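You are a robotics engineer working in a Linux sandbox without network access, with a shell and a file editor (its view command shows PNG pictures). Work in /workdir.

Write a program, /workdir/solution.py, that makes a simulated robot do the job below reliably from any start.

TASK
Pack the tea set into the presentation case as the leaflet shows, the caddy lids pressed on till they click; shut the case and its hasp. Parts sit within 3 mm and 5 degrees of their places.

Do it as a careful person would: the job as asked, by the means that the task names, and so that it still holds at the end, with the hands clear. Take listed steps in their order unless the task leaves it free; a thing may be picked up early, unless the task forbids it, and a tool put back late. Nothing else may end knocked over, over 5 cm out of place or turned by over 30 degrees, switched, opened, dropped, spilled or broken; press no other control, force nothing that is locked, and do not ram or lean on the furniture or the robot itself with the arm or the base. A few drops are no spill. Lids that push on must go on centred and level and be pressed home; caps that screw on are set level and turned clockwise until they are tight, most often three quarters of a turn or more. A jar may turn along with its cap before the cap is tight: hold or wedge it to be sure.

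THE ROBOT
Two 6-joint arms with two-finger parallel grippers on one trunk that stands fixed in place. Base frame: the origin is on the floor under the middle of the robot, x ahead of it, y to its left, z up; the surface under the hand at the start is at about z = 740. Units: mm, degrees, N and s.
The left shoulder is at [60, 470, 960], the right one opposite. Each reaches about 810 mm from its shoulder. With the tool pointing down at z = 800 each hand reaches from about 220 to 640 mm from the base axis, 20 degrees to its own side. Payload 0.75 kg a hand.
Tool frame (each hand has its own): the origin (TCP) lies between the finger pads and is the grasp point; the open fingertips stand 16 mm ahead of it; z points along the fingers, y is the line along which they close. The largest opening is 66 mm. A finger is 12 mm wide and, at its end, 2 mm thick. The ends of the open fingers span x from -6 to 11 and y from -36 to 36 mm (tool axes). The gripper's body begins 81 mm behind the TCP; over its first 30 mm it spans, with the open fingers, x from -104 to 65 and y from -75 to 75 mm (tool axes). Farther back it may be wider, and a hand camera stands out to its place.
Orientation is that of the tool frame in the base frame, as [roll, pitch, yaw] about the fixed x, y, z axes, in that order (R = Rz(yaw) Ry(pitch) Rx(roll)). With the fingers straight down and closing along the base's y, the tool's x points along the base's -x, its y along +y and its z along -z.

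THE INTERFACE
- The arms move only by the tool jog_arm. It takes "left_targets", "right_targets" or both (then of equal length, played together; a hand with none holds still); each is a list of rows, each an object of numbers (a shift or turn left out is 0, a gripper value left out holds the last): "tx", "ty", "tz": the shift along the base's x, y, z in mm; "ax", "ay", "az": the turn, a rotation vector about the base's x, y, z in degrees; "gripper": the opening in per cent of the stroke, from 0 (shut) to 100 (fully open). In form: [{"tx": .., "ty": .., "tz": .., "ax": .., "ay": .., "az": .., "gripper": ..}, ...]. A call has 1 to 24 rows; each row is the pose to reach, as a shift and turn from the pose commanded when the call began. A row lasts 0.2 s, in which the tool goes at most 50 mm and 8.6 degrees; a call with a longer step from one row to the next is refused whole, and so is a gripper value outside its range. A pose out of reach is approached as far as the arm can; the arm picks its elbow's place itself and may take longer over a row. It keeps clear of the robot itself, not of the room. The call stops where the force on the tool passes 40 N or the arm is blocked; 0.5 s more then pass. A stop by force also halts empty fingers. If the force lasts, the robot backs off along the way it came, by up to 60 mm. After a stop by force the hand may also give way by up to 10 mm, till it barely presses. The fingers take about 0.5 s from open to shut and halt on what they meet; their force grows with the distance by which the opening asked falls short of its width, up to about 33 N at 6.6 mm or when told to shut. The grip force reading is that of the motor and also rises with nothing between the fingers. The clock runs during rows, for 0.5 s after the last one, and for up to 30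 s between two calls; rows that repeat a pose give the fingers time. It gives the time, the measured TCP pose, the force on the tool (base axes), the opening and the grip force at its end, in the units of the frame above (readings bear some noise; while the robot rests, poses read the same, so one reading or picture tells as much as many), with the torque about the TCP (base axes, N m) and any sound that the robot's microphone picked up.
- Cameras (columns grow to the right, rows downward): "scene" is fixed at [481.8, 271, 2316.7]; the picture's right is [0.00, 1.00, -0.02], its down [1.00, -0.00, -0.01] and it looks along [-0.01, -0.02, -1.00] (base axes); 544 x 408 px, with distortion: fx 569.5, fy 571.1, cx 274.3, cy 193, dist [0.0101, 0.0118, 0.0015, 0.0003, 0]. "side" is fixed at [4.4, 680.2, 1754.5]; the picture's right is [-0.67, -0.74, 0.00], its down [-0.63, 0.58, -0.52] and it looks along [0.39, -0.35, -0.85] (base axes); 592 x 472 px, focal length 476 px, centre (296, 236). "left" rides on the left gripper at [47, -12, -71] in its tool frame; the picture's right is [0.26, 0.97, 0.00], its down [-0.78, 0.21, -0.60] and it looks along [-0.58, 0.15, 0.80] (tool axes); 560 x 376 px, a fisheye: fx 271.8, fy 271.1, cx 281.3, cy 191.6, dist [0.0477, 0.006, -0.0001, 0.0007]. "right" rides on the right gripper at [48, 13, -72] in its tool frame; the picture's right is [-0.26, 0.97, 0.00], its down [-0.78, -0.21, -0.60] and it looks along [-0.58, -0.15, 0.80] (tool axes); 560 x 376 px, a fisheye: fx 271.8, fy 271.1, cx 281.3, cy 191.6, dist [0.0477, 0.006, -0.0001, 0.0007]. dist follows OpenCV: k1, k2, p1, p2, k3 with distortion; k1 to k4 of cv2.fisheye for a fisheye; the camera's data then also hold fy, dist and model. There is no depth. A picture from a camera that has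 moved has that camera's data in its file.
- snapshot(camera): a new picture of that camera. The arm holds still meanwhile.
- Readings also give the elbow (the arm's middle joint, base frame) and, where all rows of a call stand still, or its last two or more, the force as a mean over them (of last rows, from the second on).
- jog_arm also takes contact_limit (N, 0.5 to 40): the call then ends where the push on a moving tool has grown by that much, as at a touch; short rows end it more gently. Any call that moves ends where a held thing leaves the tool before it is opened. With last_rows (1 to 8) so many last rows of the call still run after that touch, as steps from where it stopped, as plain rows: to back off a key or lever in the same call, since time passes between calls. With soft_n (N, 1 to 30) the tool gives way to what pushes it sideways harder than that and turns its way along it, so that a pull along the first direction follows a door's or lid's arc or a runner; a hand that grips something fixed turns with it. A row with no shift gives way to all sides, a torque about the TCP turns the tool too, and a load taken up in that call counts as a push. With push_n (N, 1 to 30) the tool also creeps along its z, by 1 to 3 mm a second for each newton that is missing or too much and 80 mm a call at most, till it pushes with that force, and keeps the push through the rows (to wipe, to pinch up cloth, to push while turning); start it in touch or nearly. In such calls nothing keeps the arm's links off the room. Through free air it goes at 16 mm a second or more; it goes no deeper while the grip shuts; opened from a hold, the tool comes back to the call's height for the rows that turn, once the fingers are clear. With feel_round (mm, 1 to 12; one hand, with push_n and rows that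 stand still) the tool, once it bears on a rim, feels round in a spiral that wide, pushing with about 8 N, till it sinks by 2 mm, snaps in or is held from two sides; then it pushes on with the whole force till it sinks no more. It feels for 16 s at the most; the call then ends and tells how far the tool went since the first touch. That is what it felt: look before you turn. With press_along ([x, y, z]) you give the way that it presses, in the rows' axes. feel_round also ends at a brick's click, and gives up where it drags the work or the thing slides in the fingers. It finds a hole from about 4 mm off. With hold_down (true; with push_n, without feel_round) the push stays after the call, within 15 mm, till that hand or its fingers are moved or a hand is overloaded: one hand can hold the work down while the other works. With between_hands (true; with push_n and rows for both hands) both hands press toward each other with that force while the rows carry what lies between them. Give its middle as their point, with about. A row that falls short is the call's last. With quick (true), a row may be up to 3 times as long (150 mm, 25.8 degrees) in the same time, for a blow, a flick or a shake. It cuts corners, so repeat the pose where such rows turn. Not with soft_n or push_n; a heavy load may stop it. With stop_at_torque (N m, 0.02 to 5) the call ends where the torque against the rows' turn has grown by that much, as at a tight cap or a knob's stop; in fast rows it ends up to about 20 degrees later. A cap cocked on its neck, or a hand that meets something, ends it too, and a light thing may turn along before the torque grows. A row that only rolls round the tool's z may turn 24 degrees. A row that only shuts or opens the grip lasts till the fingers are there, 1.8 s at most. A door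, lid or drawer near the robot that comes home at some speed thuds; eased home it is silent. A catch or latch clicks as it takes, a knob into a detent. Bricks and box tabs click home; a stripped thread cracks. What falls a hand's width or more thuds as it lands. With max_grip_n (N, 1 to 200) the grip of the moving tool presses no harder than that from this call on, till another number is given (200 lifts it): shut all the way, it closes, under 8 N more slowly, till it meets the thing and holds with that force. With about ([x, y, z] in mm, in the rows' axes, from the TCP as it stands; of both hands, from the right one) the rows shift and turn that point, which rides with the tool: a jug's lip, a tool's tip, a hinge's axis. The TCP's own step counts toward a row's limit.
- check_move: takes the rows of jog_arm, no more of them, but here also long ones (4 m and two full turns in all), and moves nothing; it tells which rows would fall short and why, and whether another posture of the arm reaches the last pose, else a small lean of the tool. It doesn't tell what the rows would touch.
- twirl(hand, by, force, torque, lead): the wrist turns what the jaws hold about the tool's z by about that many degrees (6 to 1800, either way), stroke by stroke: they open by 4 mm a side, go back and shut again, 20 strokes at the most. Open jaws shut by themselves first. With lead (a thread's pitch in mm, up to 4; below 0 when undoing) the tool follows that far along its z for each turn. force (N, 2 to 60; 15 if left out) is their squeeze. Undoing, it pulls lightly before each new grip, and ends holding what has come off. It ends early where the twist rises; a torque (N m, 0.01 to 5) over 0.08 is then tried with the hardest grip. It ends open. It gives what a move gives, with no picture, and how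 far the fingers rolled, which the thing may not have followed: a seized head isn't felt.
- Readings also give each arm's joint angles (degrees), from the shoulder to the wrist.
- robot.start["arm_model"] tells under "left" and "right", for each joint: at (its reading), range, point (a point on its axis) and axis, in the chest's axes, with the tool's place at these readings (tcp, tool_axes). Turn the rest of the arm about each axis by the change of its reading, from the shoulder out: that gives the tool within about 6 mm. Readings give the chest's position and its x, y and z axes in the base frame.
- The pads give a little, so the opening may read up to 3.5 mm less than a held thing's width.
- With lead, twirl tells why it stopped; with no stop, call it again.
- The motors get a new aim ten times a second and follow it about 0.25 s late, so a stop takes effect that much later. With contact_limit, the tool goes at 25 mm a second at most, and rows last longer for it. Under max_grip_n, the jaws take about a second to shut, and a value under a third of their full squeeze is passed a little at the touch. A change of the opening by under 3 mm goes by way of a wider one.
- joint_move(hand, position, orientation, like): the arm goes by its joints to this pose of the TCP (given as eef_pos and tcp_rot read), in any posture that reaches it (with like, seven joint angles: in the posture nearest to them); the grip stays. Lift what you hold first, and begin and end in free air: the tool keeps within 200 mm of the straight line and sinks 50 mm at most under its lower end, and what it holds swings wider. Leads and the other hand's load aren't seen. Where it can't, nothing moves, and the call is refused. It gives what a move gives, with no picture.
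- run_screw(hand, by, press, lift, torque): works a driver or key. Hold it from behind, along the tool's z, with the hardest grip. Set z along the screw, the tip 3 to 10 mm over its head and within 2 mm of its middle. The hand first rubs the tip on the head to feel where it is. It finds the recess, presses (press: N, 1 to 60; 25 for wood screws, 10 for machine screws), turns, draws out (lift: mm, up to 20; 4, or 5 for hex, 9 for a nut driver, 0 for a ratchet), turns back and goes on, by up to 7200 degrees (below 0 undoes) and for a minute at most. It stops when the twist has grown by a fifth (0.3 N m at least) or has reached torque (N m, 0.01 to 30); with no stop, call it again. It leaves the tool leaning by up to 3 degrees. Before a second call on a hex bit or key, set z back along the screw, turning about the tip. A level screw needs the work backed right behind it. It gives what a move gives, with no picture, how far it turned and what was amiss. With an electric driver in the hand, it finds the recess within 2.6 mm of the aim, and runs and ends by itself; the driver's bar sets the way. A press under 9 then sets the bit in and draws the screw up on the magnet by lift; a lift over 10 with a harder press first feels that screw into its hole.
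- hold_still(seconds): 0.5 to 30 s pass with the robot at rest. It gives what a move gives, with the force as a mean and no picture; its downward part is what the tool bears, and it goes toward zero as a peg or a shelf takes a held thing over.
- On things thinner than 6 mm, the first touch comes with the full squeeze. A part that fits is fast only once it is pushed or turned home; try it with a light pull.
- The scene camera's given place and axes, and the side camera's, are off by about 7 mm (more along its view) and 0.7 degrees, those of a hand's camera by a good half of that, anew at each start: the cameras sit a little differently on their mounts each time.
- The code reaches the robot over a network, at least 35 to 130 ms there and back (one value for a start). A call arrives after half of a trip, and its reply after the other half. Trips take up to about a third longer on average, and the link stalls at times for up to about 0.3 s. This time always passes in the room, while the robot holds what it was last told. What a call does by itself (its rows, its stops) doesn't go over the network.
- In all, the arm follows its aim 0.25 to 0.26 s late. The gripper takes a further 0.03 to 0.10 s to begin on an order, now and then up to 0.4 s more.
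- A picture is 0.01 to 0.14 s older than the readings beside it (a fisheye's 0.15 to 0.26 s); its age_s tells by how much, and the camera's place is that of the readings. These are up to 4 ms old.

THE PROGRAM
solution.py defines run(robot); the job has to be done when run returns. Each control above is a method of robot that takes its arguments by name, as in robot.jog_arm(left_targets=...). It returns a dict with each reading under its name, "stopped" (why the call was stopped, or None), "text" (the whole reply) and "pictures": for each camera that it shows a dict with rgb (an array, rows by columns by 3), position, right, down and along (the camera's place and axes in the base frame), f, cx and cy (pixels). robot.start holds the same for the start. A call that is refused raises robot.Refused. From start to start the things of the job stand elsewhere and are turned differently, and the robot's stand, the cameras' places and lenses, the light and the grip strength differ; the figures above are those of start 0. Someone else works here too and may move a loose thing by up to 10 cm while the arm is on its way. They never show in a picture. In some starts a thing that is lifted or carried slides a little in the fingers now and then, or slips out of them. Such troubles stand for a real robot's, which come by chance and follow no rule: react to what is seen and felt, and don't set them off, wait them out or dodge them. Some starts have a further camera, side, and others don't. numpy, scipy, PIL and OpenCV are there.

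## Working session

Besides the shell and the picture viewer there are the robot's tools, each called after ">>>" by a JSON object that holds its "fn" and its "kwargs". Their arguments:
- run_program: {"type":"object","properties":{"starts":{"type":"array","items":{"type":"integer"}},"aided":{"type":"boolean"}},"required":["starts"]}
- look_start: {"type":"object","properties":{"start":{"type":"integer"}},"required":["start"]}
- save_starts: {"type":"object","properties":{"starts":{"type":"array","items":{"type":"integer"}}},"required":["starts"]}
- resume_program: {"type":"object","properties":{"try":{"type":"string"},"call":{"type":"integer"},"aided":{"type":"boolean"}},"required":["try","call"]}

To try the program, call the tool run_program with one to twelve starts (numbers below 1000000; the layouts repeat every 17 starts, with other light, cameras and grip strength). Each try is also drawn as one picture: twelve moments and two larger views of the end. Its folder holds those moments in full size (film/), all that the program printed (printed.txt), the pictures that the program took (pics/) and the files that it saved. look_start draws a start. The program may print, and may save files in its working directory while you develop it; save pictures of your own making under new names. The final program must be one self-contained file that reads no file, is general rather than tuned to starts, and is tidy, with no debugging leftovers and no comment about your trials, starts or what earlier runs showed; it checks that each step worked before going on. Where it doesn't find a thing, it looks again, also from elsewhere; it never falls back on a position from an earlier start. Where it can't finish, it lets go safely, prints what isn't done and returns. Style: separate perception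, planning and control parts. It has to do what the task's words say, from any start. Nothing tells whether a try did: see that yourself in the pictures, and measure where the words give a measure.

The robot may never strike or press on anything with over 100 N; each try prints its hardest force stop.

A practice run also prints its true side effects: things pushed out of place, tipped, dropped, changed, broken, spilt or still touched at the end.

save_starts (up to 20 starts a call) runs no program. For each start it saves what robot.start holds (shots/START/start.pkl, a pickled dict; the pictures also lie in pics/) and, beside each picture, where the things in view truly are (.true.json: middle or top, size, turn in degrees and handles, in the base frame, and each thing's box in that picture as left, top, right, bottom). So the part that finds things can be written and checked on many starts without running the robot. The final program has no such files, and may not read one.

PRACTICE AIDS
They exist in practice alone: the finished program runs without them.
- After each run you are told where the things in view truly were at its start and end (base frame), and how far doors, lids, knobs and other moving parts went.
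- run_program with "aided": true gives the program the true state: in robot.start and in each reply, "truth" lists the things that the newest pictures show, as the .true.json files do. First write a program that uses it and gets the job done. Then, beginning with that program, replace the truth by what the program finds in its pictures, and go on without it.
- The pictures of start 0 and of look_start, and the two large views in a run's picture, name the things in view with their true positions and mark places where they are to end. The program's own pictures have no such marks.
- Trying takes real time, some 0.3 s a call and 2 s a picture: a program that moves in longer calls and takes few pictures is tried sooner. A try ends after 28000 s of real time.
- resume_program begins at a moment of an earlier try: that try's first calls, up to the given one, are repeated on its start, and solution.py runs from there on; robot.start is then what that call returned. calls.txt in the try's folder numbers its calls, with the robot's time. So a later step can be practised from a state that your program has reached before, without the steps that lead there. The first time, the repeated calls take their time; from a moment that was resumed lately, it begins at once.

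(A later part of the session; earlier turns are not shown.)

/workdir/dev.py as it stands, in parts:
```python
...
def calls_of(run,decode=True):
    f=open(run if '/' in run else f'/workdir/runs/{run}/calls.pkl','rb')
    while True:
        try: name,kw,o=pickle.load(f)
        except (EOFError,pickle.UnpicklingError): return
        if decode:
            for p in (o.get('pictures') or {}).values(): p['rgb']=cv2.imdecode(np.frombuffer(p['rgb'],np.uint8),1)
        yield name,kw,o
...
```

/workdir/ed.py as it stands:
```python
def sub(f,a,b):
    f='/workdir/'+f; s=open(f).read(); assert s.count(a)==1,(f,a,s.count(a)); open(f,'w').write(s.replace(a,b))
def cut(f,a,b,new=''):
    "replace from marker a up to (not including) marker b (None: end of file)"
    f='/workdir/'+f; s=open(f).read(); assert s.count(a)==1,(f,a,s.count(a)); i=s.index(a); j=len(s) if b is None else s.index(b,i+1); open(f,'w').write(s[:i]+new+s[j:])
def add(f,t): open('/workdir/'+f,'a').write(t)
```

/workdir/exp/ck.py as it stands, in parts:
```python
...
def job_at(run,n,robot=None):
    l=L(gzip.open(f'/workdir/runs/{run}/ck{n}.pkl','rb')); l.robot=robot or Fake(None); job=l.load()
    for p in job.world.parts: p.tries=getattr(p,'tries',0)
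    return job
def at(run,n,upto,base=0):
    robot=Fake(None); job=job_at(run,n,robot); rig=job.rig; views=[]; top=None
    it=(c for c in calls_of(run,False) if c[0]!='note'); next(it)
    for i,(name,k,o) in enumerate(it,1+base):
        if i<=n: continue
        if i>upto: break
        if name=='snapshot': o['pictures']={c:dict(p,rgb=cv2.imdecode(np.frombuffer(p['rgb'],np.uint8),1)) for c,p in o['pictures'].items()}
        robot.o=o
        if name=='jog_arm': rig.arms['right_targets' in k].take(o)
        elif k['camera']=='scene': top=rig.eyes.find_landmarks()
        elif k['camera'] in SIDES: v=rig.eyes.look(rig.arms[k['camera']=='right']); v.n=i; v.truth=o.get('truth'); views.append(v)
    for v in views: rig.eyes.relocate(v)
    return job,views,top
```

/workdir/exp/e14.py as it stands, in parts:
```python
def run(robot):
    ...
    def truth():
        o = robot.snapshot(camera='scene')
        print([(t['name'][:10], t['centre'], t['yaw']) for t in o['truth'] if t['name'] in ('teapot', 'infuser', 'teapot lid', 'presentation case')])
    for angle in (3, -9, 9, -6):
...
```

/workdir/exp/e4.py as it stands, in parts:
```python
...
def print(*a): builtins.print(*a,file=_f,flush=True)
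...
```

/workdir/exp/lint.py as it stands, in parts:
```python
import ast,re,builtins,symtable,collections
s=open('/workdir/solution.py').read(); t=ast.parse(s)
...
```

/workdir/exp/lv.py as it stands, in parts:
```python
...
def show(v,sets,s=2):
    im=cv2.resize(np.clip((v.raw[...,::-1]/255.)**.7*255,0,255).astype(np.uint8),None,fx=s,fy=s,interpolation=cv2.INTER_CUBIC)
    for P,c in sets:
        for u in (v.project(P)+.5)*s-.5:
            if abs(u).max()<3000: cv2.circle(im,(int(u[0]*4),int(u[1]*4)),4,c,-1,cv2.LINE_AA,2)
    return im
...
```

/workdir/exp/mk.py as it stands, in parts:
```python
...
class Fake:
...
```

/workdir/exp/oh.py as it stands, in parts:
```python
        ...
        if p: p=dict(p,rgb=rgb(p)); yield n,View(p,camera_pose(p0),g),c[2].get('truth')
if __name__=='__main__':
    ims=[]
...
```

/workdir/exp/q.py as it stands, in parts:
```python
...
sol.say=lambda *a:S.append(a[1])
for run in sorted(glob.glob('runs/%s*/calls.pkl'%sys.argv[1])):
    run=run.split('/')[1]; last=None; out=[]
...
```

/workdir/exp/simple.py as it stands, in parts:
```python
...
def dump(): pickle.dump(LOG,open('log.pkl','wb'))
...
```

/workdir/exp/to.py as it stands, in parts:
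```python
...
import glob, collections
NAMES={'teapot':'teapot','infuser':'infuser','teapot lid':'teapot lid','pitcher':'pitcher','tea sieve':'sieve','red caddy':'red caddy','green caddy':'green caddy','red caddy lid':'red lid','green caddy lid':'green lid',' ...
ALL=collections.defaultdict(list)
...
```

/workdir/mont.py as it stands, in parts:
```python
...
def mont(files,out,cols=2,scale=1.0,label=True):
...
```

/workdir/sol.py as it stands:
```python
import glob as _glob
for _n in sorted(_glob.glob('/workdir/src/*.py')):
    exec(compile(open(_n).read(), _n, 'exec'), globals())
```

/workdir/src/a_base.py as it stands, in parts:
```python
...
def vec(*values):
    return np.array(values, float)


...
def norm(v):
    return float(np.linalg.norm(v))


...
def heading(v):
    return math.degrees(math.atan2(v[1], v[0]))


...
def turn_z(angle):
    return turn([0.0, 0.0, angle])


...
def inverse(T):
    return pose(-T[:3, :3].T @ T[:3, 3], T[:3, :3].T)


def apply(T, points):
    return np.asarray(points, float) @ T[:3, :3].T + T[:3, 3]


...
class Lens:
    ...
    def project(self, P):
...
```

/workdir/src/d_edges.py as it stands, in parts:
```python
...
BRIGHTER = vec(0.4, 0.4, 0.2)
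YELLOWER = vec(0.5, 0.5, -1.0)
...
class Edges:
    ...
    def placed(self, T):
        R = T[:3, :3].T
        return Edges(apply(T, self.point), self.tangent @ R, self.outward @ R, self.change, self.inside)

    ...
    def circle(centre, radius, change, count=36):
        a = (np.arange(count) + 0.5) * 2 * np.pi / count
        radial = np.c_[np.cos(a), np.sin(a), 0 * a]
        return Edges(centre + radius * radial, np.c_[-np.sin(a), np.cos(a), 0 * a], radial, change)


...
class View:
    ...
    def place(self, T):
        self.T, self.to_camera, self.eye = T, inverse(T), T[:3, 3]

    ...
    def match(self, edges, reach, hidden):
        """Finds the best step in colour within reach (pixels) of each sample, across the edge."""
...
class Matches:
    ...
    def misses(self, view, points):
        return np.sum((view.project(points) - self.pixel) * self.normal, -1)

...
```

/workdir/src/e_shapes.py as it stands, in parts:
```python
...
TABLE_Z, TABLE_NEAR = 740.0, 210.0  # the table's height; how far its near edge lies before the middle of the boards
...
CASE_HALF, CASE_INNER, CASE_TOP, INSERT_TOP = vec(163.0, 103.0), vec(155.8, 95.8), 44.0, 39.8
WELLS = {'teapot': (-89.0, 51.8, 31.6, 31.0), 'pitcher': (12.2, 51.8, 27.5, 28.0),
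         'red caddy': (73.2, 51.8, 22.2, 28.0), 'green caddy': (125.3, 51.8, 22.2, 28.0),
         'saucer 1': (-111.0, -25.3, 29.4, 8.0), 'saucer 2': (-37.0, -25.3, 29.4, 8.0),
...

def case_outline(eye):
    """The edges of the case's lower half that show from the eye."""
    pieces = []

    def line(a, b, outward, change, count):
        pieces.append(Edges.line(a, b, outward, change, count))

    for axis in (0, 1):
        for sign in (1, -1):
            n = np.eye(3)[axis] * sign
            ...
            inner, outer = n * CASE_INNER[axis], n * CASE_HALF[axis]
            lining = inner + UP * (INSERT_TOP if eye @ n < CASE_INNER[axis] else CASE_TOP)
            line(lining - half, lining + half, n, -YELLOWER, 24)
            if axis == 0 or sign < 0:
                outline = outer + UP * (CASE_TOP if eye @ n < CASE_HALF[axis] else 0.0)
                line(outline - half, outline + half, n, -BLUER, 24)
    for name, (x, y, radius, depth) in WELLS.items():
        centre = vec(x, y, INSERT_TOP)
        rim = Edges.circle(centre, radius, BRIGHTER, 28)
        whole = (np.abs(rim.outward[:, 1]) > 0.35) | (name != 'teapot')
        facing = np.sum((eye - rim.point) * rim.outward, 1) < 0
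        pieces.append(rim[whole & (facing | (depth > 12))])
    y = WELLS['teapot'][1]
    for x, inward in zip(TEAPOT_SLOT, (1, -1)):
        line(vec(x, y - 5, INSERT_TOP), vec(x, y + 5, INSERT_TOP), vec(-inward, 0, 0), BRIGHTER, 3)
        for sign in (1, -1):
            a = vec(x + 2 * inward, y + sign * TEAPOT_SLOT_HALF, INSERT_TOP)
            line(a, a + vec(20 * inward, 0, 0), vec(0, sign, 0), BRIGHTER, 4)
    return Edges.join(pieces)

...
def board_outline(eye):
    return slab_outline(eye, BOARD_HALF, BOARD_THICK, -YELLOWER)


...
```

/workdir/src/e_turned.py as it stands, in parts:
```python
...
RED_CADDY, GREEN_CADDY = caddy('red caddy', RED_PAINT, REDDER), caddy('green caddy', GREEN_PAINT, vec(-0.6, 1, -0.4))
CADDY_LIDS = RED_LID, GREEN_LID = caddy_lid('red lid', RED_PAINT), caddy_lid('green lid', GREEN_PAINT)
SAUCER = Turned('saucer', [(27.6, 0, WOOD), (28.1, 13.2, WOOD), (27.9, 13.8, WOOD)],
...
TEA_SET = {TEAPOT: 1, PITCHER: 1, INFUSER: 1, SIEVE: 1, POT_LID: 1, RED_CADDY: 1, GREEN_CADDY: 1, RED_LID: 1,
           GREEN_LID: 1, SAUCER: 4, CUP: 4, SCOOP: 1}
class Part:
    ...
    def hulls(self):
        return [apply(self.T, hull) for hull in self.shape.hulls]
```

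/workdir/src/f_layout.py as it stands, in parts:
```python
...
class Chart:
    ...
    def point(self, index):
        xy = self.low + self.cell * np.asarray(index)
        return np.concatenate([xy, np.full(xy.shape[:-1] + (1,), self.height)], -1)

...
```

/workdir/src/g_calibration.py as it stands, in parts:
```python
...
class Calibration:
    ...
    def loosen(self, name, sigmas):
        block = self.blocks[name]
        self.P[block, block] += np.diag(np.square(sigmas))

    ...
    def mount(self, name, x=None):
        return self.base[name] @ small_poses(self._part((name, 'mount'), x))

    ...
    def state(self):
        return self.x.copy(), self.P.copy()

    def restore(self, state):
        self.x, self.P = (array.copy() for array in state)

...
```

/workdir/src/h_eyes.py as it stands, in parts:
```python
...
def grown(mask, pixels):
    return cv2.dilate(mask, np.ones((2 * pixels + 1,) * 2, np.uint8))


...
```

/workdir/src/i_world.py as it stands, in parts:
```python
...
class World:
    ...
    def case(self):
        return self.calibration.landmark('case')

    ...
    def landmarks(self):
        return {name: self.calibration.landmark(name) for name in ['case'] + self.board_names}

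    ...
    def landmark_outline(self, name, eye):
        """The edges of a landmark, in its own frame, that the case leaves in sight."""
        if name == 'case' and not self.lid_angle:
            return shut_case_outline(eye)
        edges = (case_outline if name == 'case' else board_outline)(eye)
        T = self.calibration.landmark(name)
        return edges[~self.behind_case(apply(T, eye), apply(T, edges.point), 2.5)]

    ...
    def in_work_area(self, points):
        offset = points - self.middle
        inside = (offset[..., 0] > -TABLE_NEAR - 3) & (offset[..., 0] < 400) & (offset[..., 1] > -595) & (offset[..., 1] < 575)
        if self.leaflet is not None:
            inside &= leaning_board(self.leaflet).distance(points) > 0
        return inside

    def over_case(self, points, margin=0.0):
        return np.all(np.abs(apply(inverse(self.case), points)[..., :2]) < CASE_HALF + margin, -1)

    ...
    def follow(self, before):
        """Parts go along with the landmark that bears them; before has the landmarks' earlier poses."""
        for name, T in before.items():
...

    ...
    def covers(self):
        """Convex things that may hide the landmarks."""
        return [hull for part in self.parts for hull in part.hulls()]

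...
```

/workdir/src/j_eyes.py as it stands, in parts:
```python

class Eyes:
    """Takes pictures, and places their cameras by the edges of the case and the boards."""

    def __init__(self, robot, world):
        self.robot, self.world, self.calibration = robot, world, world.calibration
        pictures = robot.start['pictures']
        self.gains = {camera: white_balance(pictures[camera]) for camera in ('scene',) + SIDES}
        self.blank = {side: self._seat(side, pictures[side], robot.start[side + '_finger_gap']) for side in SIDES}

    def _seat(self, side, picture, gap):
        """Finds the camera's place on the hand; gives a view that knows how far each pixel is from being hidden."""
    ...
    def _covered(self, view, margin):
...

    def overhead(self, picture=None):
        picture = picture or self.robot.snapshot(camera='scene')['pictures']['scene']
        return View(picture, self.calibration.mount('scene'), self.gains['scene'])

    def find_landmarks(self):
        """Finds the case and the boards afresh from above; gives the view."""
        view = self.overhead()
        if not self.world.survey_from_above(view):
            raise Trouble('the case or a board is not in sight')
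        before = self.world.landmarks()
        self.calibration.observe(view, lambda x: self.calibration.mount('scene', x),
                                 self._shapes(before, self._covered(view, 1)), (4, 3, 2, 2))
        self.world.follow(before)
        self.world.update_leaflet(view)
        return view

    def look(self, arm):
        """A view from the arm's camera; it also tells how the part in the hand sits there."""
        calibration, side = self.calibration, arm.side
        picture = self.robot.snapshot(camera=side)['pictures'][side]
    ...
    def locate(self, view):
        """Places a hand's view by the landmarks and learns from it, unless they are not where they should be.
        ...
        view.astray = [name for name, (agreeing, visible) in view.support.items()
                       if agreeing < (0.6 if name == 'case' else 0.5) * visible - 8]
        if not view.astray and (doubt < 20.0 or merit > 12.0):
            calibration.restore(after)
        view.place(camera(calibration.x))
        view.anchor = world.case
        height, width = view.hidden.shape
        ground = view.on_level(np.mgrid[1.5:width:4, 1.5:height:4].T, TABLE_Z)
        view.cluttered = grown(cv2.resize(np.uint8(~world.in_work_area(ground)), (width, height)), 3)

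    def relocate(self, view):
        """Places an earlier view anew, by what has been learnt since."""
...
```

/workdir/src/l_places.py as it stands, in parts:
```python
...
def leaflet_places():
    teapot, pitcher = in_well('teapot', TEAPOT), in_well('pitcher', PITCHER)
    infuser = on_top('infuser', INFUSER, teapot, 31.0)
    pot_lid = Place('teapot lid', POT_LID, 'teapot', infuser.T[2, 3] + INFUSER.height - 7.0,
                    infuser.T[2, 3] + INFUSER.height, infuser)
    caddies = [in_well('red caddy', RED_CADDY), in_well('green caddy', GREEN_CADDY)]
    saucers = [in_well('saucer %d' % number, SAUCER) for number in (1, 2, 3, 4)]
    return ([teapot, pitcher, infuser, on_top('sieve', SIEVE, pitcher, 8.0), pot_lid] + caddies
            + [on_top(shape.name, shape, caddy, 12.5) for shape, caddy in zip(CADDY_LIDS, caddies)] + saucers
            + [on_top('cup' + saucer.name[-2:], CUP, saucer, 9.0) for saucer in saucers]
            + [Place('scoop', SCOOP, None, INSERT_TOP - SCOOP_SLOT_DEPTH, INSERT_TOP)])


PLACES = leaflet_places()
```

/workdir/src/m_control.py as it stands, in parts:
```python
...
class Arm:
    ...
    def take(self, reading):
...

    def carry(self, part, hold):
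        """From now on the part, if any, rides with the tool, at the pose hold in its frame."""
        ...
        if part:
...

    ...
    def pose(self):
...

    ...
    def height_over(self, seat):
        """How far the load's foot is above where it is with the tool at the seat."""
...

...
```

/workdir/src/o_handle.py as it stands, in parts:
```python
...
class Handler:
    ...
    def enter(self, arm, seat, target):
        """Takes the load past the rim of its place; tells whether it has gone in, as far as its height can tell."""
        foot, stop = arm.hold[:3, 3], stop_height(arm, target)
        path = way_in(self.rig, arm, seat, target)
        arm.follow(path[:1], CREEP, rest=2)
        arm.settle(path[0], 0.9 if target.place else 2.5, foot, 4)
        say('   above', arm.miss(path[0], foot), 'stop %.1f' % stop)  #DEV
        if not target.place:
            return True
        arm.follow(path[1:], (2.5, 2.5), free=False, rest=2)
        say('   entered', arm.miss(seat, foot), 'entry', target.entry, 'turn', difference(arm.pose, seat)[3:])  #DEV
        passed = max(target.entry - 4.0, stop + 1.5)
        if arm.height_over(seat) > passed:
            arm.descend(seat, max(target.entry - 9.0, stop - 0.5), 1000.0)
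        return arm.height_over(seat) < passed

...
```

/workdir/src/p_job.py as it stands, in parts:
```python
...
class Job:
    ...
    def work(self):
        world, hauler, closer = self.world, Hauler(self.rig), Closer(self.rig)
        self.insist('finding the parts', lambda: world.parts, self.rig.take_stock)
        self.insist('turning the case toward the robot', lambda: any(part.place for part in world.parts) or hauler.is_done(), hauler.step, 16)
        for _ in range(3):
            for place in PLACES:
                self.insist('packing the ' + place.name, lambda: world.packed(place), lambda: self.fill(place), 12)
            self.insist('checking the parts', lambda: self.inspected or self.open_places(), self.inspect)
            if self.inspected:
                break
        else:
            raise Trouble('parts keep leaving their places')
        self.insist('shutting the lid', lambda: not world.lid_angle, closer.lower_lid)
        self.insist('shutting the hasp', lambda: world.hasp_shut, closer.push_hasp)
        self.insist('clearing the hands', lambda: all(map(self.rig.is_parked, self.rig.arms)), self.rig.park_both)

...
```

```bash
cd /workdir && cat > /tmp/p.py <<'EOF'
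from ed import *
sub('src/j_eyes.py','''        before = self.world.landmarks()
        self.locate(view)
        if view.astray:
            for name in view.astray:
                calibration.loosen(name, (6.0, 6.0, 2.0))
            self.locate(view)
        self.world.follow(before)
        arm.carry(arm.load, arm.hold)
        return view
''','''        self.register(view)
        arm.carry(arm.load, arm.hold)
        return view

    def register(self, view):
        """Places a new view; where it bears out a landmark poorly, it tries whether the landmarks have been nudged."""
        calibration, before, prior = self.calibration, self.world.landmarks(), self.calibration.state()
        merit = self.locate(view)
        if any(agreeing < WEAK * visible - 2 for agreeing, visible in view.support.values()):
            calibration.restore(prior)
            for name in view.support:
                calibration.loosen(name, NUDGE)
            if self.locate(view) < merit + GAIN or view.astray:
                calibration.restore(prior)
                self.locate(view)
        self.world.follow(before)
''')
sub('src/j_eyes.py','''

class Eyes:''','''

WEAK, NUDGE, GAIN = 0.78, (4.0, 4.0, 1.5), 4.0


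class Eyes:''')
sub('src/j_eyes.py','''        view.cluttered = grown(cv2.resize(np.uint8(~world.in_work_area(ground)), (width, height)), 3)
''','''        view.cluttered = grown(cv2.resize(np.uint8(~world.in_work_area(ground)), (width, height)), 3)
        return merit
''')
EOF
./py /tmp/p.py
cat > exp/rp.py <<'EOF'
"rp.py VARIANT RUN.. -> replays the looks of the packing phase; error of held/left parts in the case's frame"
from ck import *
import re
G=vars(sol)
NAMES={'teapot':'teapot','infuser':'infuser','teapot lid':'teapot lid','pitcher':'pitcher','tea sieve':'sieve','red caddy':'red caddy','green caddy':'green caddy','red caddy lid':'red lid','green caddy lid':'green lid','bamboo saucer':'saucer','flowered cup':'cup','bamboo scoop':'scoop'}
S={s.name:s for s in TEA_SET}
def old(self,view):
    before=self.world.landmarks(); self.locate(view)
    if view.astray:
        for name in view.astray: self.calibration.loosen(name,(6.,6.,2.))
        self.locate(view)
    self.world.follow(before)
def replay(run,verbose=False):
    cks={int(m[1]):m[2] for m in re.finditer(r'== checkpoint (\d+) (.*?) t ',open(f'runs/{run}/log.txt').read())}
    first=min(n for n,l in cks.items() if l.startswith('packing')); last=min([n for n,l in cks.items() if l.startswith(('shutting','end'))]+[10**6])
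    robot=Fake(None); job=job_at(run,first,robot); rig=job.rig; W=rig.world; C=[]; 
    for c in calls_of(run,False):
        if c[0]=='note': C[-1][3].append(c[1])
        else: C.append([*c,[]])
    out=[]; pressed=False
    for i in range(first+1,min(last,len(C))):
        name,k,o,notes=C[i]
        if i-1 in cks:
            w=job_at(run,i-1).world; W.parts=w.parts
            for p in W.parts:
                if p.place: p.T=W.case@inverse(w.case)@p.T
        if name=='jog_arm':
            rig.arms['right_targets' in k].take(o)
            if 'snap' in (o.get('heard') or ''): pressed=True
            continue
        if name!='snapshot' or k['camera']=='side': continue
        o['pictures']={c:dict(p,rgb=cv2.imdecode(np.frombuffer(p['rgb'],np.uint8),1)) for c,p in o['pictures'].items()}; robot.o=o
        if k['camera']=='scene':
            try: rig.eyes.find_landmarks()
            except Trouble: pass
            continue
        n=next((n for n in notes if n['kind']=='view'),None); arm=rig.arms[k['camera']=='right']
        if n:
            P=[p for p in W.parts if p.shape.name==n['shape']]
            if n['what']=='hover' and P: cur=min(P,key=lambda p:norm(p.T[:3,3]-n['T'][:3,3]))
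            if n['what']!='hover':
                rel=inverse(n['cam'])@n['T']; cur.T=arm.pose@rig.calibration.mount(arm.side)@rel
                if n['what']=='left' and W.over_case(cur.middle): rig.calibration.loosen('case',(.7,.7,.25))
            if pressed: rig.calibration.loosen('case',(2,2,.7)); pressed=False
        v=rig.eyes.look(arm); o['pictures']=None
        sup=np.sum(list(v.support.values()),0) if v.support else np.zeros(2); err=None
        if n and n['what']=='held':
            mine=apply(inverse(W.case)@v.T@rel,S[n['shape']].middle); tr=o.get('truth') or []; cs=[t for t in tr if t['name']=='presentation case']
            if cs and W.over_case(apply(W.case,mine)):
                T=pose([*cs[0]['centre'][:2],740],turn_z(cs[0]['yaw']))@pose([0,4.0,0])
                ds=[apply(inverse(T),np.array(t['centre']))-mine for t in tr if NAMES.get(t['name'])==n['shape']]
                if ds and min(map(norm,ds))<15: err=min(ds,key=norm)
        out.append((run,i,n and n['what'],n and n['shape'],sup,err,v.astray))
        if verbose: print(i,n and n['what'],n and n['shape'],{a[0]:'%d/%d'%tuple(b) for a,b in v.support.items()},v.astray or '','' if err is None else err,W.case[:2,3],'%.1f'%heading(W.case[:3,0]))
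    return out
if __name__=='__main__':
    var=sys.argv[1]
    if var=='old': Eyes.register=old
    elif '=' in var: exec(var,G)
    runs=[os.path.basename(r) for a in sys.argv[2:] if a!='v' for r in sorted(glob.glob('runs/%s*'%a) if 'start' not in a else ['runs/'+a])]; A=[]
    for run in runs:
        R=replay(run,'v' in sys.argv); A+=R
        E=np.array([r[5] for r in R if r[5] is not None]); s=np.array([r[4] for r in R]); q=(s[:,0]+2)/(s[:,1]+2)
        print(run,len(R),'support %.3f weak %d astray %d'%(s[:,0].sum()/s[:,1].sum(),(q<.78).sum(),sum(bool(r[6]) for r in R)),'err n %d rms %.2f max %.1f'%(len(E),np.sqrt((E[:,:2]**2).sum(1).mean()),np.hypot(*E[:,:2].T).max()),'mean',E.mean(0),flush=True)
    E=np.array([r[5] for r in A if r[5] is not None]); print('ALL',var,'rms %.2f'%np.sqrt((E[:,:2]**2).sum(1).mean()),np.percentile(np.hypot(*E[:,:2].T),[50,90,97,99,100]),'z sd %.2f'%E[:,2].std())
EOF
(time ./py exp/rp.py old v 038_start49 > /tmp/a.txt 2>&1) 2>&1 | grep real & (./py exp/rp.py new v 038_start49 > /tmp/b.txt 2>&1); wait; paste <(cut -c1-105 /tmp/a.txt) <(cut -d' ' -f3- /tmp/b.txt|cut -c1-105) | awk '$1>360 && $1<530 || /err n|ALL/' | column -t -s$'\t' | cut -c1-220
```

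```text
real	0m29.099sbash: column: command not found
```

```bash
cd /workdir && for f in a b; do awk '$1>390 && $1<510 && ($2=="held" || $2=="left") || /err n|ALL|Error/' /tmp/$f.txt | cut -c1-150; done
```

```text
391 held green lid {'c': '42/49', 'r': '17/19'}   [483.7 222.1] -87.6
393 held green lid {'c': '40/48', 'r': '6/7'}   [483.9 222. ] -87.6
401 left green lid {'c': '53/57', 'r': '34/55'}   [483.8 222.3] -87.5
411 held saucer {'c': '45/50', 'l': '15/16'}  [-0.1  0.  -0. ] [483.9 222.6] -87.5
413 held saucer {'c': '35/40', 'l': '13/14'}  [ 0.2 -0.7 -0.3] [484.  222.7] -87.6
419 left saucer {'c': '65/72', 'l': '11/22'}   [483.5 221.6] -87.2
431 held saucer {'c': '59/65', 'l': '6/7'}  [ 0.1  0.1 -0. ] [483.5 221.7] -87.0
433 held saucer {'c': '52/58', 'l': '5/6'}  [-0.8 -0.1 -0. ] [483.4 221.7] -86.9
440 left saucer {'c': '79/87', 'l': '16/17'}   [483.2 221.3] -86.8
452 held saucer {'c': '16/31', 'r': '28/29'}   [482.9 221.2] -86.9
457 left saucer {'c': '39/61', 'r': '47/49'}   [482.8 221.2] -86.9
469 held saucer {'c': '48/59', 'l': '14/15'}  [-0.9 -0.6 -0.2] [481.9 221.9] -86.9
471 held saucer {'c': '35/48', 'l': '15/16'}  [-0.8 -1.3 -0.3] [481.8 221.8] -86.9
477 left saucer {'c': '59/65', 'l': '25/28', 'r': '12/13'}   [482.6 223.6] -86.8
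488 held saucer {'c': '33/38', 'r': '28/43'}  [-1.  -1.7 -0.1] [483.1 223.6] -86.7
490 held saucer {'c': '30/36', 'r': '25/39'}  [-0.6 -1.6 -0.5] [483.1 223.7] -86.7
495 left saucer {'c': '46/52', 'r': '57/64'}   [483.1 223.6] -86.9
505 held cup {'c': '30/33', 'l': '17/27'}   [481.8 236.2] -86.8
507 held cup {'c': '27/32', 'l': '19/22'}  [-0.2 -2.8  2. ] [482.8 221.3] -86.9
038_start49 157 support 0.898 weak 11 astray 1 err n 32 rms 1.35 max 2.8 mean [-0.4 -0.8 -0.3]
ALL old rms 1.35 [1.2 1.9 2.2 2.6 2.8] z sd 0.98
391 held green lid {'c': '43/49', 'r': '21/24'}   [484.9 223.2] -87.4
393 held green lid {'c': '39/48', 'r': '11/13'}   [485.1 223.1] -87.4
401 left green lid {'c': '53/57', 'r': '56/59'}   [484.8 222.5] -87.4
411 held saucer {'c': '45/49', 'l': '14/15'}  [ 0.  -0.1  0.1] [484.5 222.9] -87.3
413 held saucer {'c': '35/40', 'l': '13/14'}  [ 0.3 -0.8 -0.2] [484.5 222.9] -87.4
419 left saucer {'c': '68/72', 'l': '21/22'}   [483.4 221.9] -87.1
431 held saucer {'c': '59/65', 'l': '6/7'}  [ 0.1 -0.  -0. ] [483.1 222. ] -86.9
433 held saucer {'c': '50/56', 'l': '5/6'}  [-0.8 -0.2 -0. ] [483.1 221.9] -86.9
440 left saucer {'c': '79/87', 'l': '21/22'}   [482.9 221. ] -86.9
452 held saucer {'c': '15/30', 'r': '28/29'}   [482.7 220.9] -86.9
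457 left saucer {'c': '37/61', 'r': '47/49'}   [482.5 221.1] -86.9
469 held saucer {'c': '46/57', 'l': '12/14'}  [-0.7 -0.4 -0.2] [482.6 221.2] -86.9
471 held saucer {'c': '39/51', 'l': '14/16'}  [-0.7 -1.1 -0.4] [482.6 221.2] -86.9
477 left saucer {'c': '59/64', 'l': '28/29', 'r': '12/13'}   [482.8 222.5] -86.9
488 held saucer {'c': '30/36', 'r': '42/43'}  [-0.3 -1.7 -0.7] [483.3 221.3] -87.0
490 held saucer {'c': '27/35', 'r': '38/40'}  [ 0.1 -1.6 -1.1] [483.5 221.2] -87.0
495 left saucer {'c': '45/47', 'r': '63/65'}   [483.7 220.9] -87.0
505 held cup {'c': '26/42', 'l': '27/28'}  [-0.6  6.9  1.8] [491.2 223.1] -87.1
507 held cup {'c': '37/45', 'l': '23/24'}  [-0.4  5.9  1.5] [491.7 222.9] -87.0
038_start49 157 support 0.916 weak 8 astray 1 err n 33 rms 1.97 max 6.9 mean [-0.4 -0.2 -0.3]
ALL new rms 1.97 [1.2 2.1 6.  6.6 6.9] z sd 1.06
```

```bash
cd /workdir && cat >> exp/rp.py <<'EOF'
EOF
python3 - <<'EOF'
s=open('/workdir/exp/rp.py').read()
s=s.replace("def replay(run,verbose=False):","""def show(rig,v,label):
    im=cv2.resize(np.ascontiguousarray(v.raw[...,::-1]),None,fx=1.6,fy=1.6,interpolation=cv2.INTER_CUBIC); cov=rig.eyes._covered(v,4)
    for name,T in rig.world.landmarks().items():
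        e=rig.world.landmark_outline(name,apply(inverse(T),v.eye)).placed(T); m=v.match(e,3,cov); P=e.point[m.visible]; miss=m.misses(v,P)
        for u,f,d in zip((v.project(P)+.5)*1.6-.5,m.found,miss): cv2.circle(im,(int(u[0]*4),int(u[1]*4)),7,(0,0,255) if not f else (0,255,0) if abs(d)<.9 else (255,100,0) if d>0 else (0,220,255),-1,cv2.LINE_AA,2)
    cv2.putText(im,label,(2,12),0,.45,(255,255,255)); IMS.append(im)
IMS=[]; SHOW=[int(x) for a in sys.argv if a.startswith('show=') for x in a[5:].split(',')]
def replay(run,verbose=False):""")
s=s.replace("        sup=np.sum(","        if i in SHOW: show(rig,v,str(i))\n        if SHOW and i>=max(SHOW): break\n        sup=np.sum(")
s=s.replace("if a!='v' for","if a[0].isdigit() for")
s=s.replace("    for run in runs:\n","    if SHOW:\n        from mont import mont\n        replay(runs[0],'v' in sys.argv); mont(IMS,'v/a.png',2,1); sys.exit()\n    for run in runs:\n")
open('/workdir/exp/rp.py','w').write(s)
EOF
./py exp/rp.py "GAIN=1000" 038_start49 show=452,457,505,507
```

```text
(no output)
```

View /workdir/v/a.png

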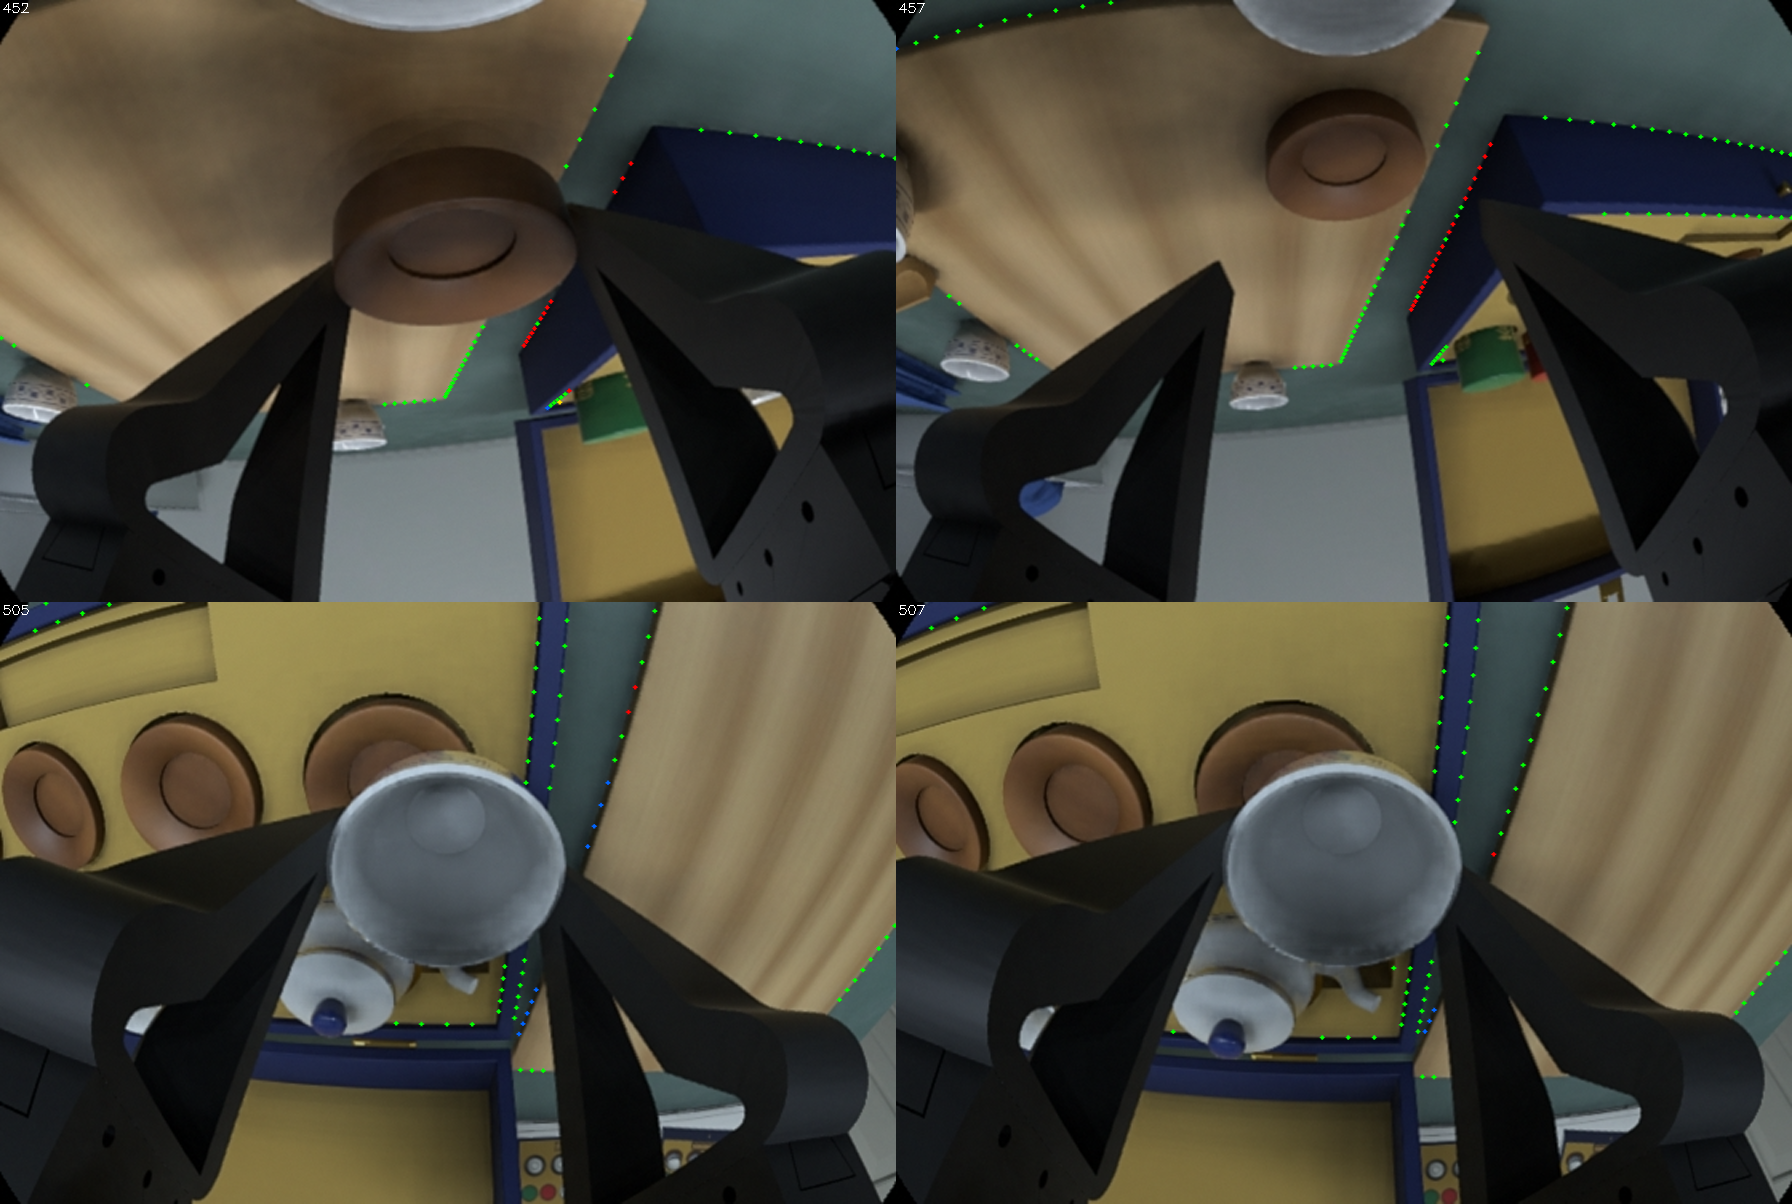

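```bash
cd /workdir && grep -n "case_outline\|covers()" src/*.py && cat > /tmp/p.py <<'EOF'
from ed import *
sub('src/e_shapes.py','''def case_outline(eye):
    """The edges of the case's lower half that show from the eye."""''','''def case_outline(eye, filled):
    """The edges of the case's lower half that show from the eye; filled names the wells that hold their parts."""''')
sub('src/e_shapes.py','''Edges.circle(centre, radius, BRIGHTER, 28)''','''Edges.circle(centre, radius, YELLOWER if name in filled else BRIGHTER, 28)''')
sub('src/e_shapes.py','''rim[whole & (facing | (depth > 12))]''','''rim[whole & (~facing if name in filled else facing | (depth > 12))]''')
sub('src/i_world.py','''        edges = (case_outline if name == 'case' else board_outline)(eye)
''','''        filled = [part.place.name for part in self.parts if part.place]
        edges = case_outline(eye, filled) if name == 'case' else board_outline(eye)
''')
sub('src/i_world.py','''        """Convex things that may hide the landmarks."""
        return [hull for part in self.parts for hull in part.hulls()]''','''        """Convex things that may hide the landmarks; a packed part counts from just above the insert."""
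        floor = vec(-np.inf, -np.inf, TABLE_Z + INSERT_TOP + 4.0)
        return [np.maximum(hull, floor) if part.place else hull for part in self.parts for hull in part.hulls()]''')
EOF
./py /tmp/p.py;  ./py exp/rp.py "GAIN=4" 038_start49 show=301,393,505,507
```

```text
src/e_shapes.py:73:def case_outline(eye):
src/e_shapes.py:116:def shut_case_outline(eye):
src/i_world.py:67:            return shut_case_outline(eye)
src/i_world.py:68:        edges = (case_outline if name == 'case' else board_outline)(eye)
src/j_eyes.py:35:        for points in self.world.covers():
src/n_rig.py:176:        for hull in world.covers():
```

View /workdir/v/a.png

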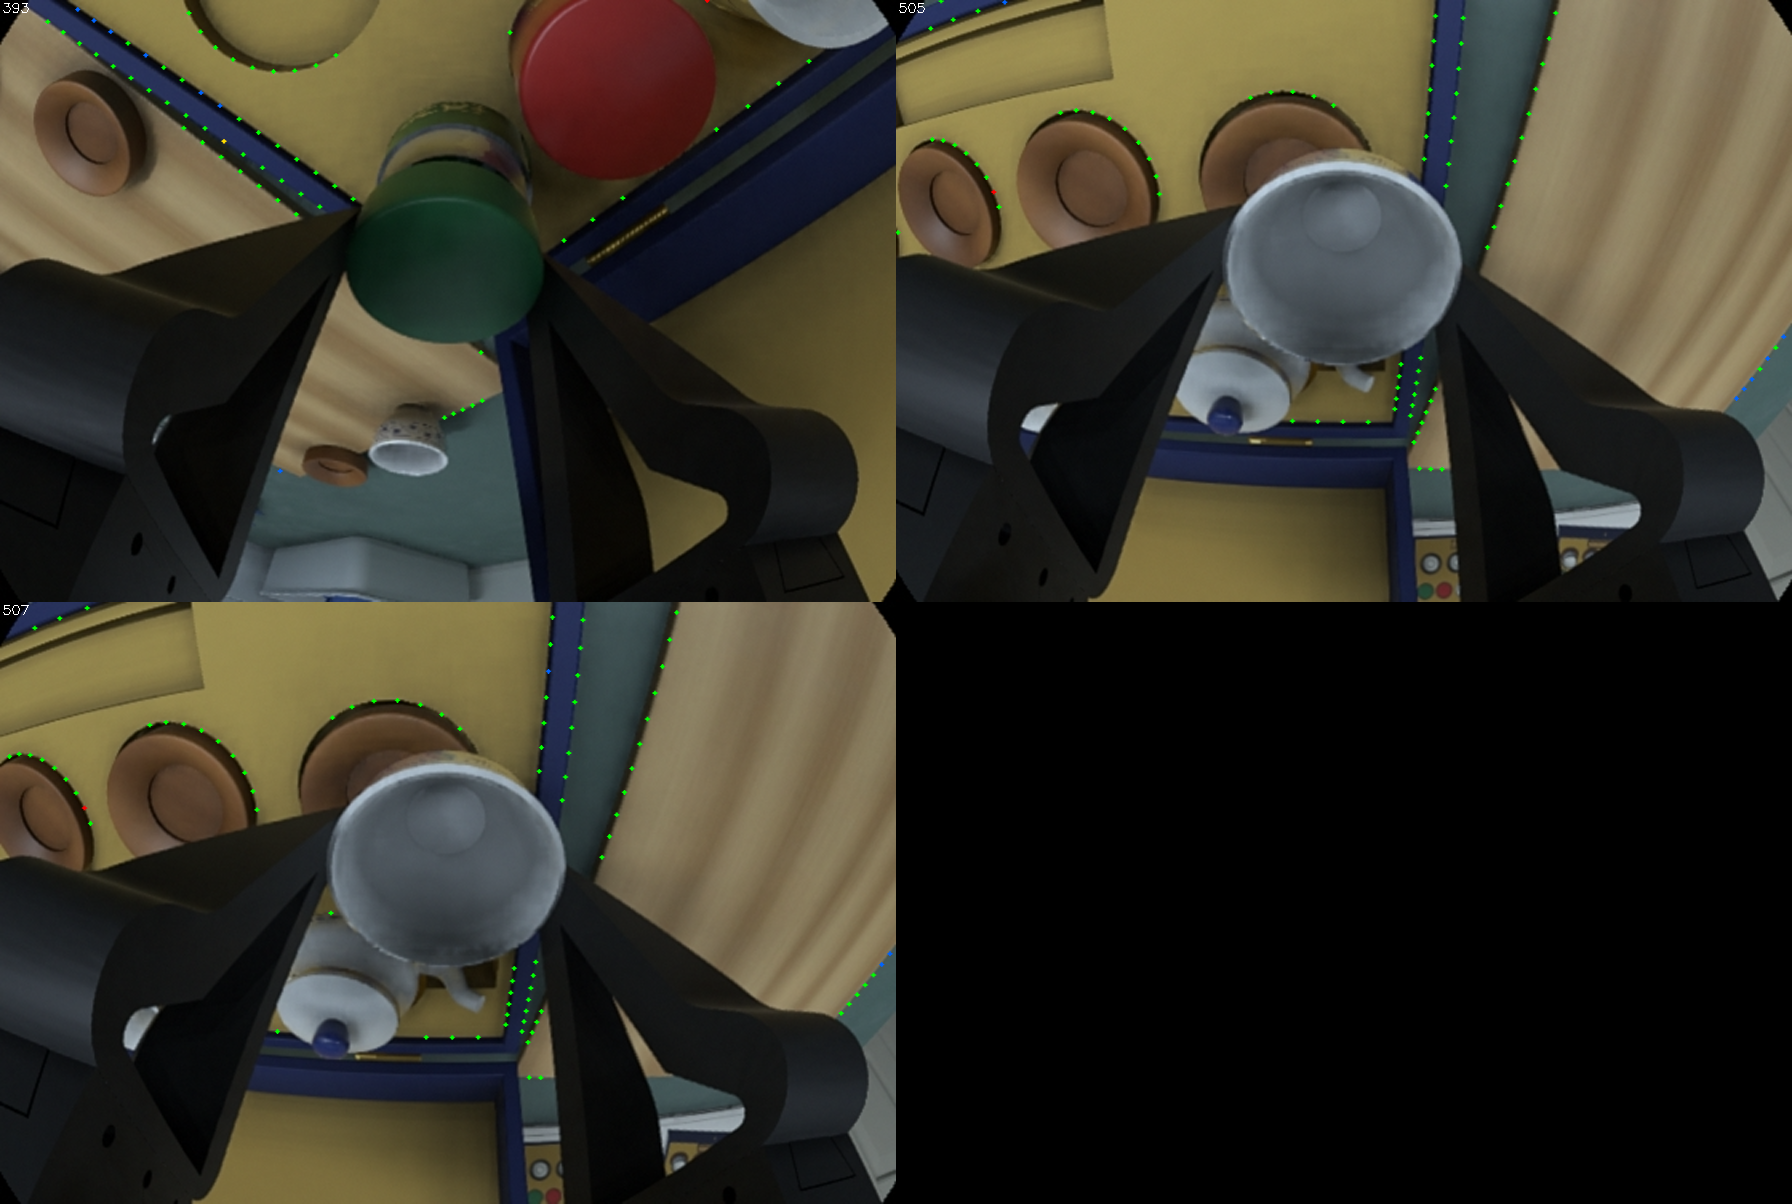

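```bash
cd /workdir && (./py exp/rp.py old 034 038 > /tmp/a.txt 2>&1 &  ./py exp/rp.py GAIN=5 034 038 > /tmp/b.txt 2>&1; wait); cat /tmp/a.txt /tmp/b.txt | cut -c1-150
```

```text
034_start0 42 support 0.926 weak 2 astray 0 err n 4 rms 0.98 max 1.4 mean [-0.3 -0.4 -0.2]
034_start11 111 support 0.892 weak 8 astray 0 err n 30 rms 1.02 max 1.9 mean [-0.  -0.4 -0.1]
034_start12 137 support 0.912 weak 5 astray 0 err n 40 rms 1.07 max 2.4 mean [ 0.2 -0.  -0.2]
034_start14 128 support 0.909 weak 3 astray 0 err n 33 rms 1.10 max 2.0 mean [ 0.2 -0.2  0.1]
034_start6 117 support 0.946 weak 1 astray 0 err n 8 rms 1.46 max 2.6 mean [-0.7 -0.6 -0.4]
034_start8 123 support 0.893 weak 5 astray 0 err n 30 rms 0.91 max 1.9 mean [-0.2 -0.3 -0. ]
038_start0 123 support 0.910 weak 2 astray 0 err n 32 rms 0.89 max 2.0 mean [-0.1  0.1 -0.2]
038_start4 173 support 0.936 weak 2 astray 0 err n 22 rms 0.87 max 1.7 mean [ 0.2 -0.2  0. ]
038_start41 164 support 0.909 weak 4 astray 0 err n 44 rms 1.15 max 2.0 mean [ 0.1 -0.6 -0.1]
038_start47 154 support 0.928 weak 1 astray 0 err n 40 rms 0.82 max 1.9 mean [-0.2 -0.1 -0.1]
038_start49 157 support 0.887 weak 9 astray 0 err n 33 rms 1.31 max 2.7 mean [-0.4 -0.7 -0.2]
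038_start6 135 support 0.936 weak 6 astray 0 err n 19 rms 1.01 max 2.2 mean [-0.5 -0.  -0.4]
ALL old rms 1.05 [0.8 1.7 2.  2.3 2.7] z sd 0.74
034_start0 42 support 0.952 weak 0 astray 0 err n 4 rms 1.04 max 1.5 mean [-0.3 -0.4 -0.3]
034_start11 111 support 0.923 weak 1 astray 0 err n 30 rms 1.06 max 2.3 mean [-0.2 -0.5 -0.1]
034_start12 137 support 0.925 weak 3 astray 0 err n 40 rms 1.03 max 2.3 mean [ 0.1 -0.  -0.1]
034_start14 128 support 0.916 weak 2 astray 0 err n 33 rms 1.11 max 2.3 mean [ 0.2 -0.2  0.2]
034_start6 117 support 0.955 weak 1 astray 0 err n 8 rms 1.43 max 2.6 mean [-0.6 -0.3 -0.6]
034_start8 123 support 0.906 weak 3 astray 0 err n 30 rms 0.96 max 2.1 mean [-0.2 -0.3 -0. ]
038_start0 123 support 0.920 weak 3 astray 0 err n 32 rms 0.93 max 2.1 mean [-0.2  0.1 -0.2]
038_start4 173 support 0.942 weak 1 astray 0 err n 22 rms 0.89 max 1.7 mean [ 0.2 -0.2  0. ]
038_start41 164 support 0.926 weak 1 astray 0 err n 44 rms 1.16 max 2.0 mean [ 0.2 -0.7 -0.1]
038_start47 154 support 0.930 weak 1 astray 0 err n 40 rms 0.83 max 1.9 mean [-0.2 -0.1 -0.1]
038_start49 157 support 0.908 weak 6 astray 0 err n 33 rms 1.26 max 2.6 mean [-0.4 -0.7 -0.3]
038_start6 135 support 0.953 weak 0 astray 0 err n 19 rms 0.97 max 2.2 mean [-0.4  0.1 -0.7]
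ALL GAIN=5 rms 1.05 [0.8 1.7 2.1 2.3 2.6] z sd 0.77
```

```bash
cd /workdir && cat > /tmp/p.py <<'EOF'
from ed import *
cut('src/j_eyes.py','''        merit = self.locate(view)
        if any(''','''        self.world.follow(before)

    def locate''','''        merit = self.locate(view)
        if any(agreeing < 0.78 * visible - 2 for agreeing, visible in view.support.values()):
            least = -np.inf if view.astray else merit + 5.0
            calibration.restore(prior)
            for name in view.support:
                calibration.loosen(name, (5.0, 5.0, 1.7))
            if self.locate(view) < least:
                calibration.restore(prior)
                self.locate(view)
''')
sub('src/j_eyes.py','''WEAK, NUDGE, GAIN = 0.78, (4.0, 4.0, 1.5), 4.0


''','')
sub('src/l_places.py',"teapot, 31.0)","teapot, 30.3)")
sub('src/l_places.py',"pitcher, 8.0)","pitcher, 9.6)")
sub('src/l_places.py',"INFUSER.height - 7.0,","INFUSER.height - 5.3,")
sub('src/o_handle.py',"stop + 1.5)\n        if arm.height_over(seat) > passed","stop + 2.2)\n        if arm.height_over(seat) > passed")
EOF
./py /tmp/p.py; head -8 src/j_eyes.py
python3 - <<'EOF'
s=open('/workdir/exp/rp.py').read()
s=s.replace("        sup=np.sum(","        if HOOK and n: HOOK[0](run,i,rig,v,n,cur,o.get('truth') or [])\n        sup=np.sum(")
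s=s.replace("IMS=[];","HOOK=[]; IMS=[];")
open('/workdir/exp/rp.py','w').write(s)
EOF
cat > exp/sp.py <<'EOF'
"sp.py OUT RUN.. -> collects the views after releases at places, with world and truth"
import rp,copy
from rp import *
import gzip
D=[]
class Sv(pickle.Pickler):
    def persistent_id(s,o):
        if isinstance(o,type) and getattr(sol,o.__name__,None) is o and o.__module__ not in ('numpy','builtins'): return ('g',o.__name__)
        if isinstance(o,(Turned,Scoop)): return ('s',o.name)
        if isinstance(o,Place): return ('p',o.name)
def hook(run,i,rig,v,n,cur,tr):
    W=rig.world
    if n['what']!='left' or not W.over_case(cur.middle): return
    place=min((p for p in PLACES if p.shape is cur.shape),key=lambda p:norm((W.case@p.T)[:3,3]-cur.T[:3,3]))
    T=cur.T; cur.T=v.T@inverse(n['cam'])@n['was']; cur.place=place
    w=copy.copy(v); w.image=w.labels=None; w.raw=cv2.imencode('.png',v.raw)[1]; w.gains=rig.eyes.gains[v.side]
    Sv(F,4).dump((run,i,W,w,cur,place,[t for t in tr if NAMES.get(t['name'])==cur.shape.name or t['name']=='presentation case'])); cur.T=T
HOOK.append(hook)
F=open('/tmp/sp_%s.pkl'%sys.argv[1],'wb')
for a in sys.argv[2:]:
    for r in sorted(glob.glob('runs/%s*'%a)): replay(os.path.basename(r))
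F.close()
EOF
(./py exp/sp.py a 025 034 > /tmp/a.txt 2>&1 &  ./py exp/sp.py b 031 038 > /tmp/b.txt 2>&1; wait); cat /tmp/a.txt /tmp/b.txt | cut -c1-150; ls -la /tmp/sp_*
```

```text
class Eyes:
    """Takes pictures, and places their cameras by the edges of the case and the boards."""

    def __init__(self, robot, world):
        self.robot, self.world, self.calibration = robot, world, world.calibration
        pictures = robot.start['pictures']
-rw-r--r-- 1 agent agent 147908342 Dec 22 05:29 /tmp/sp_a.pkl
-rw-r--r-- 1 agent agent 151885628 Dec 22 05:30 /tmp/sp_b.pkl
```

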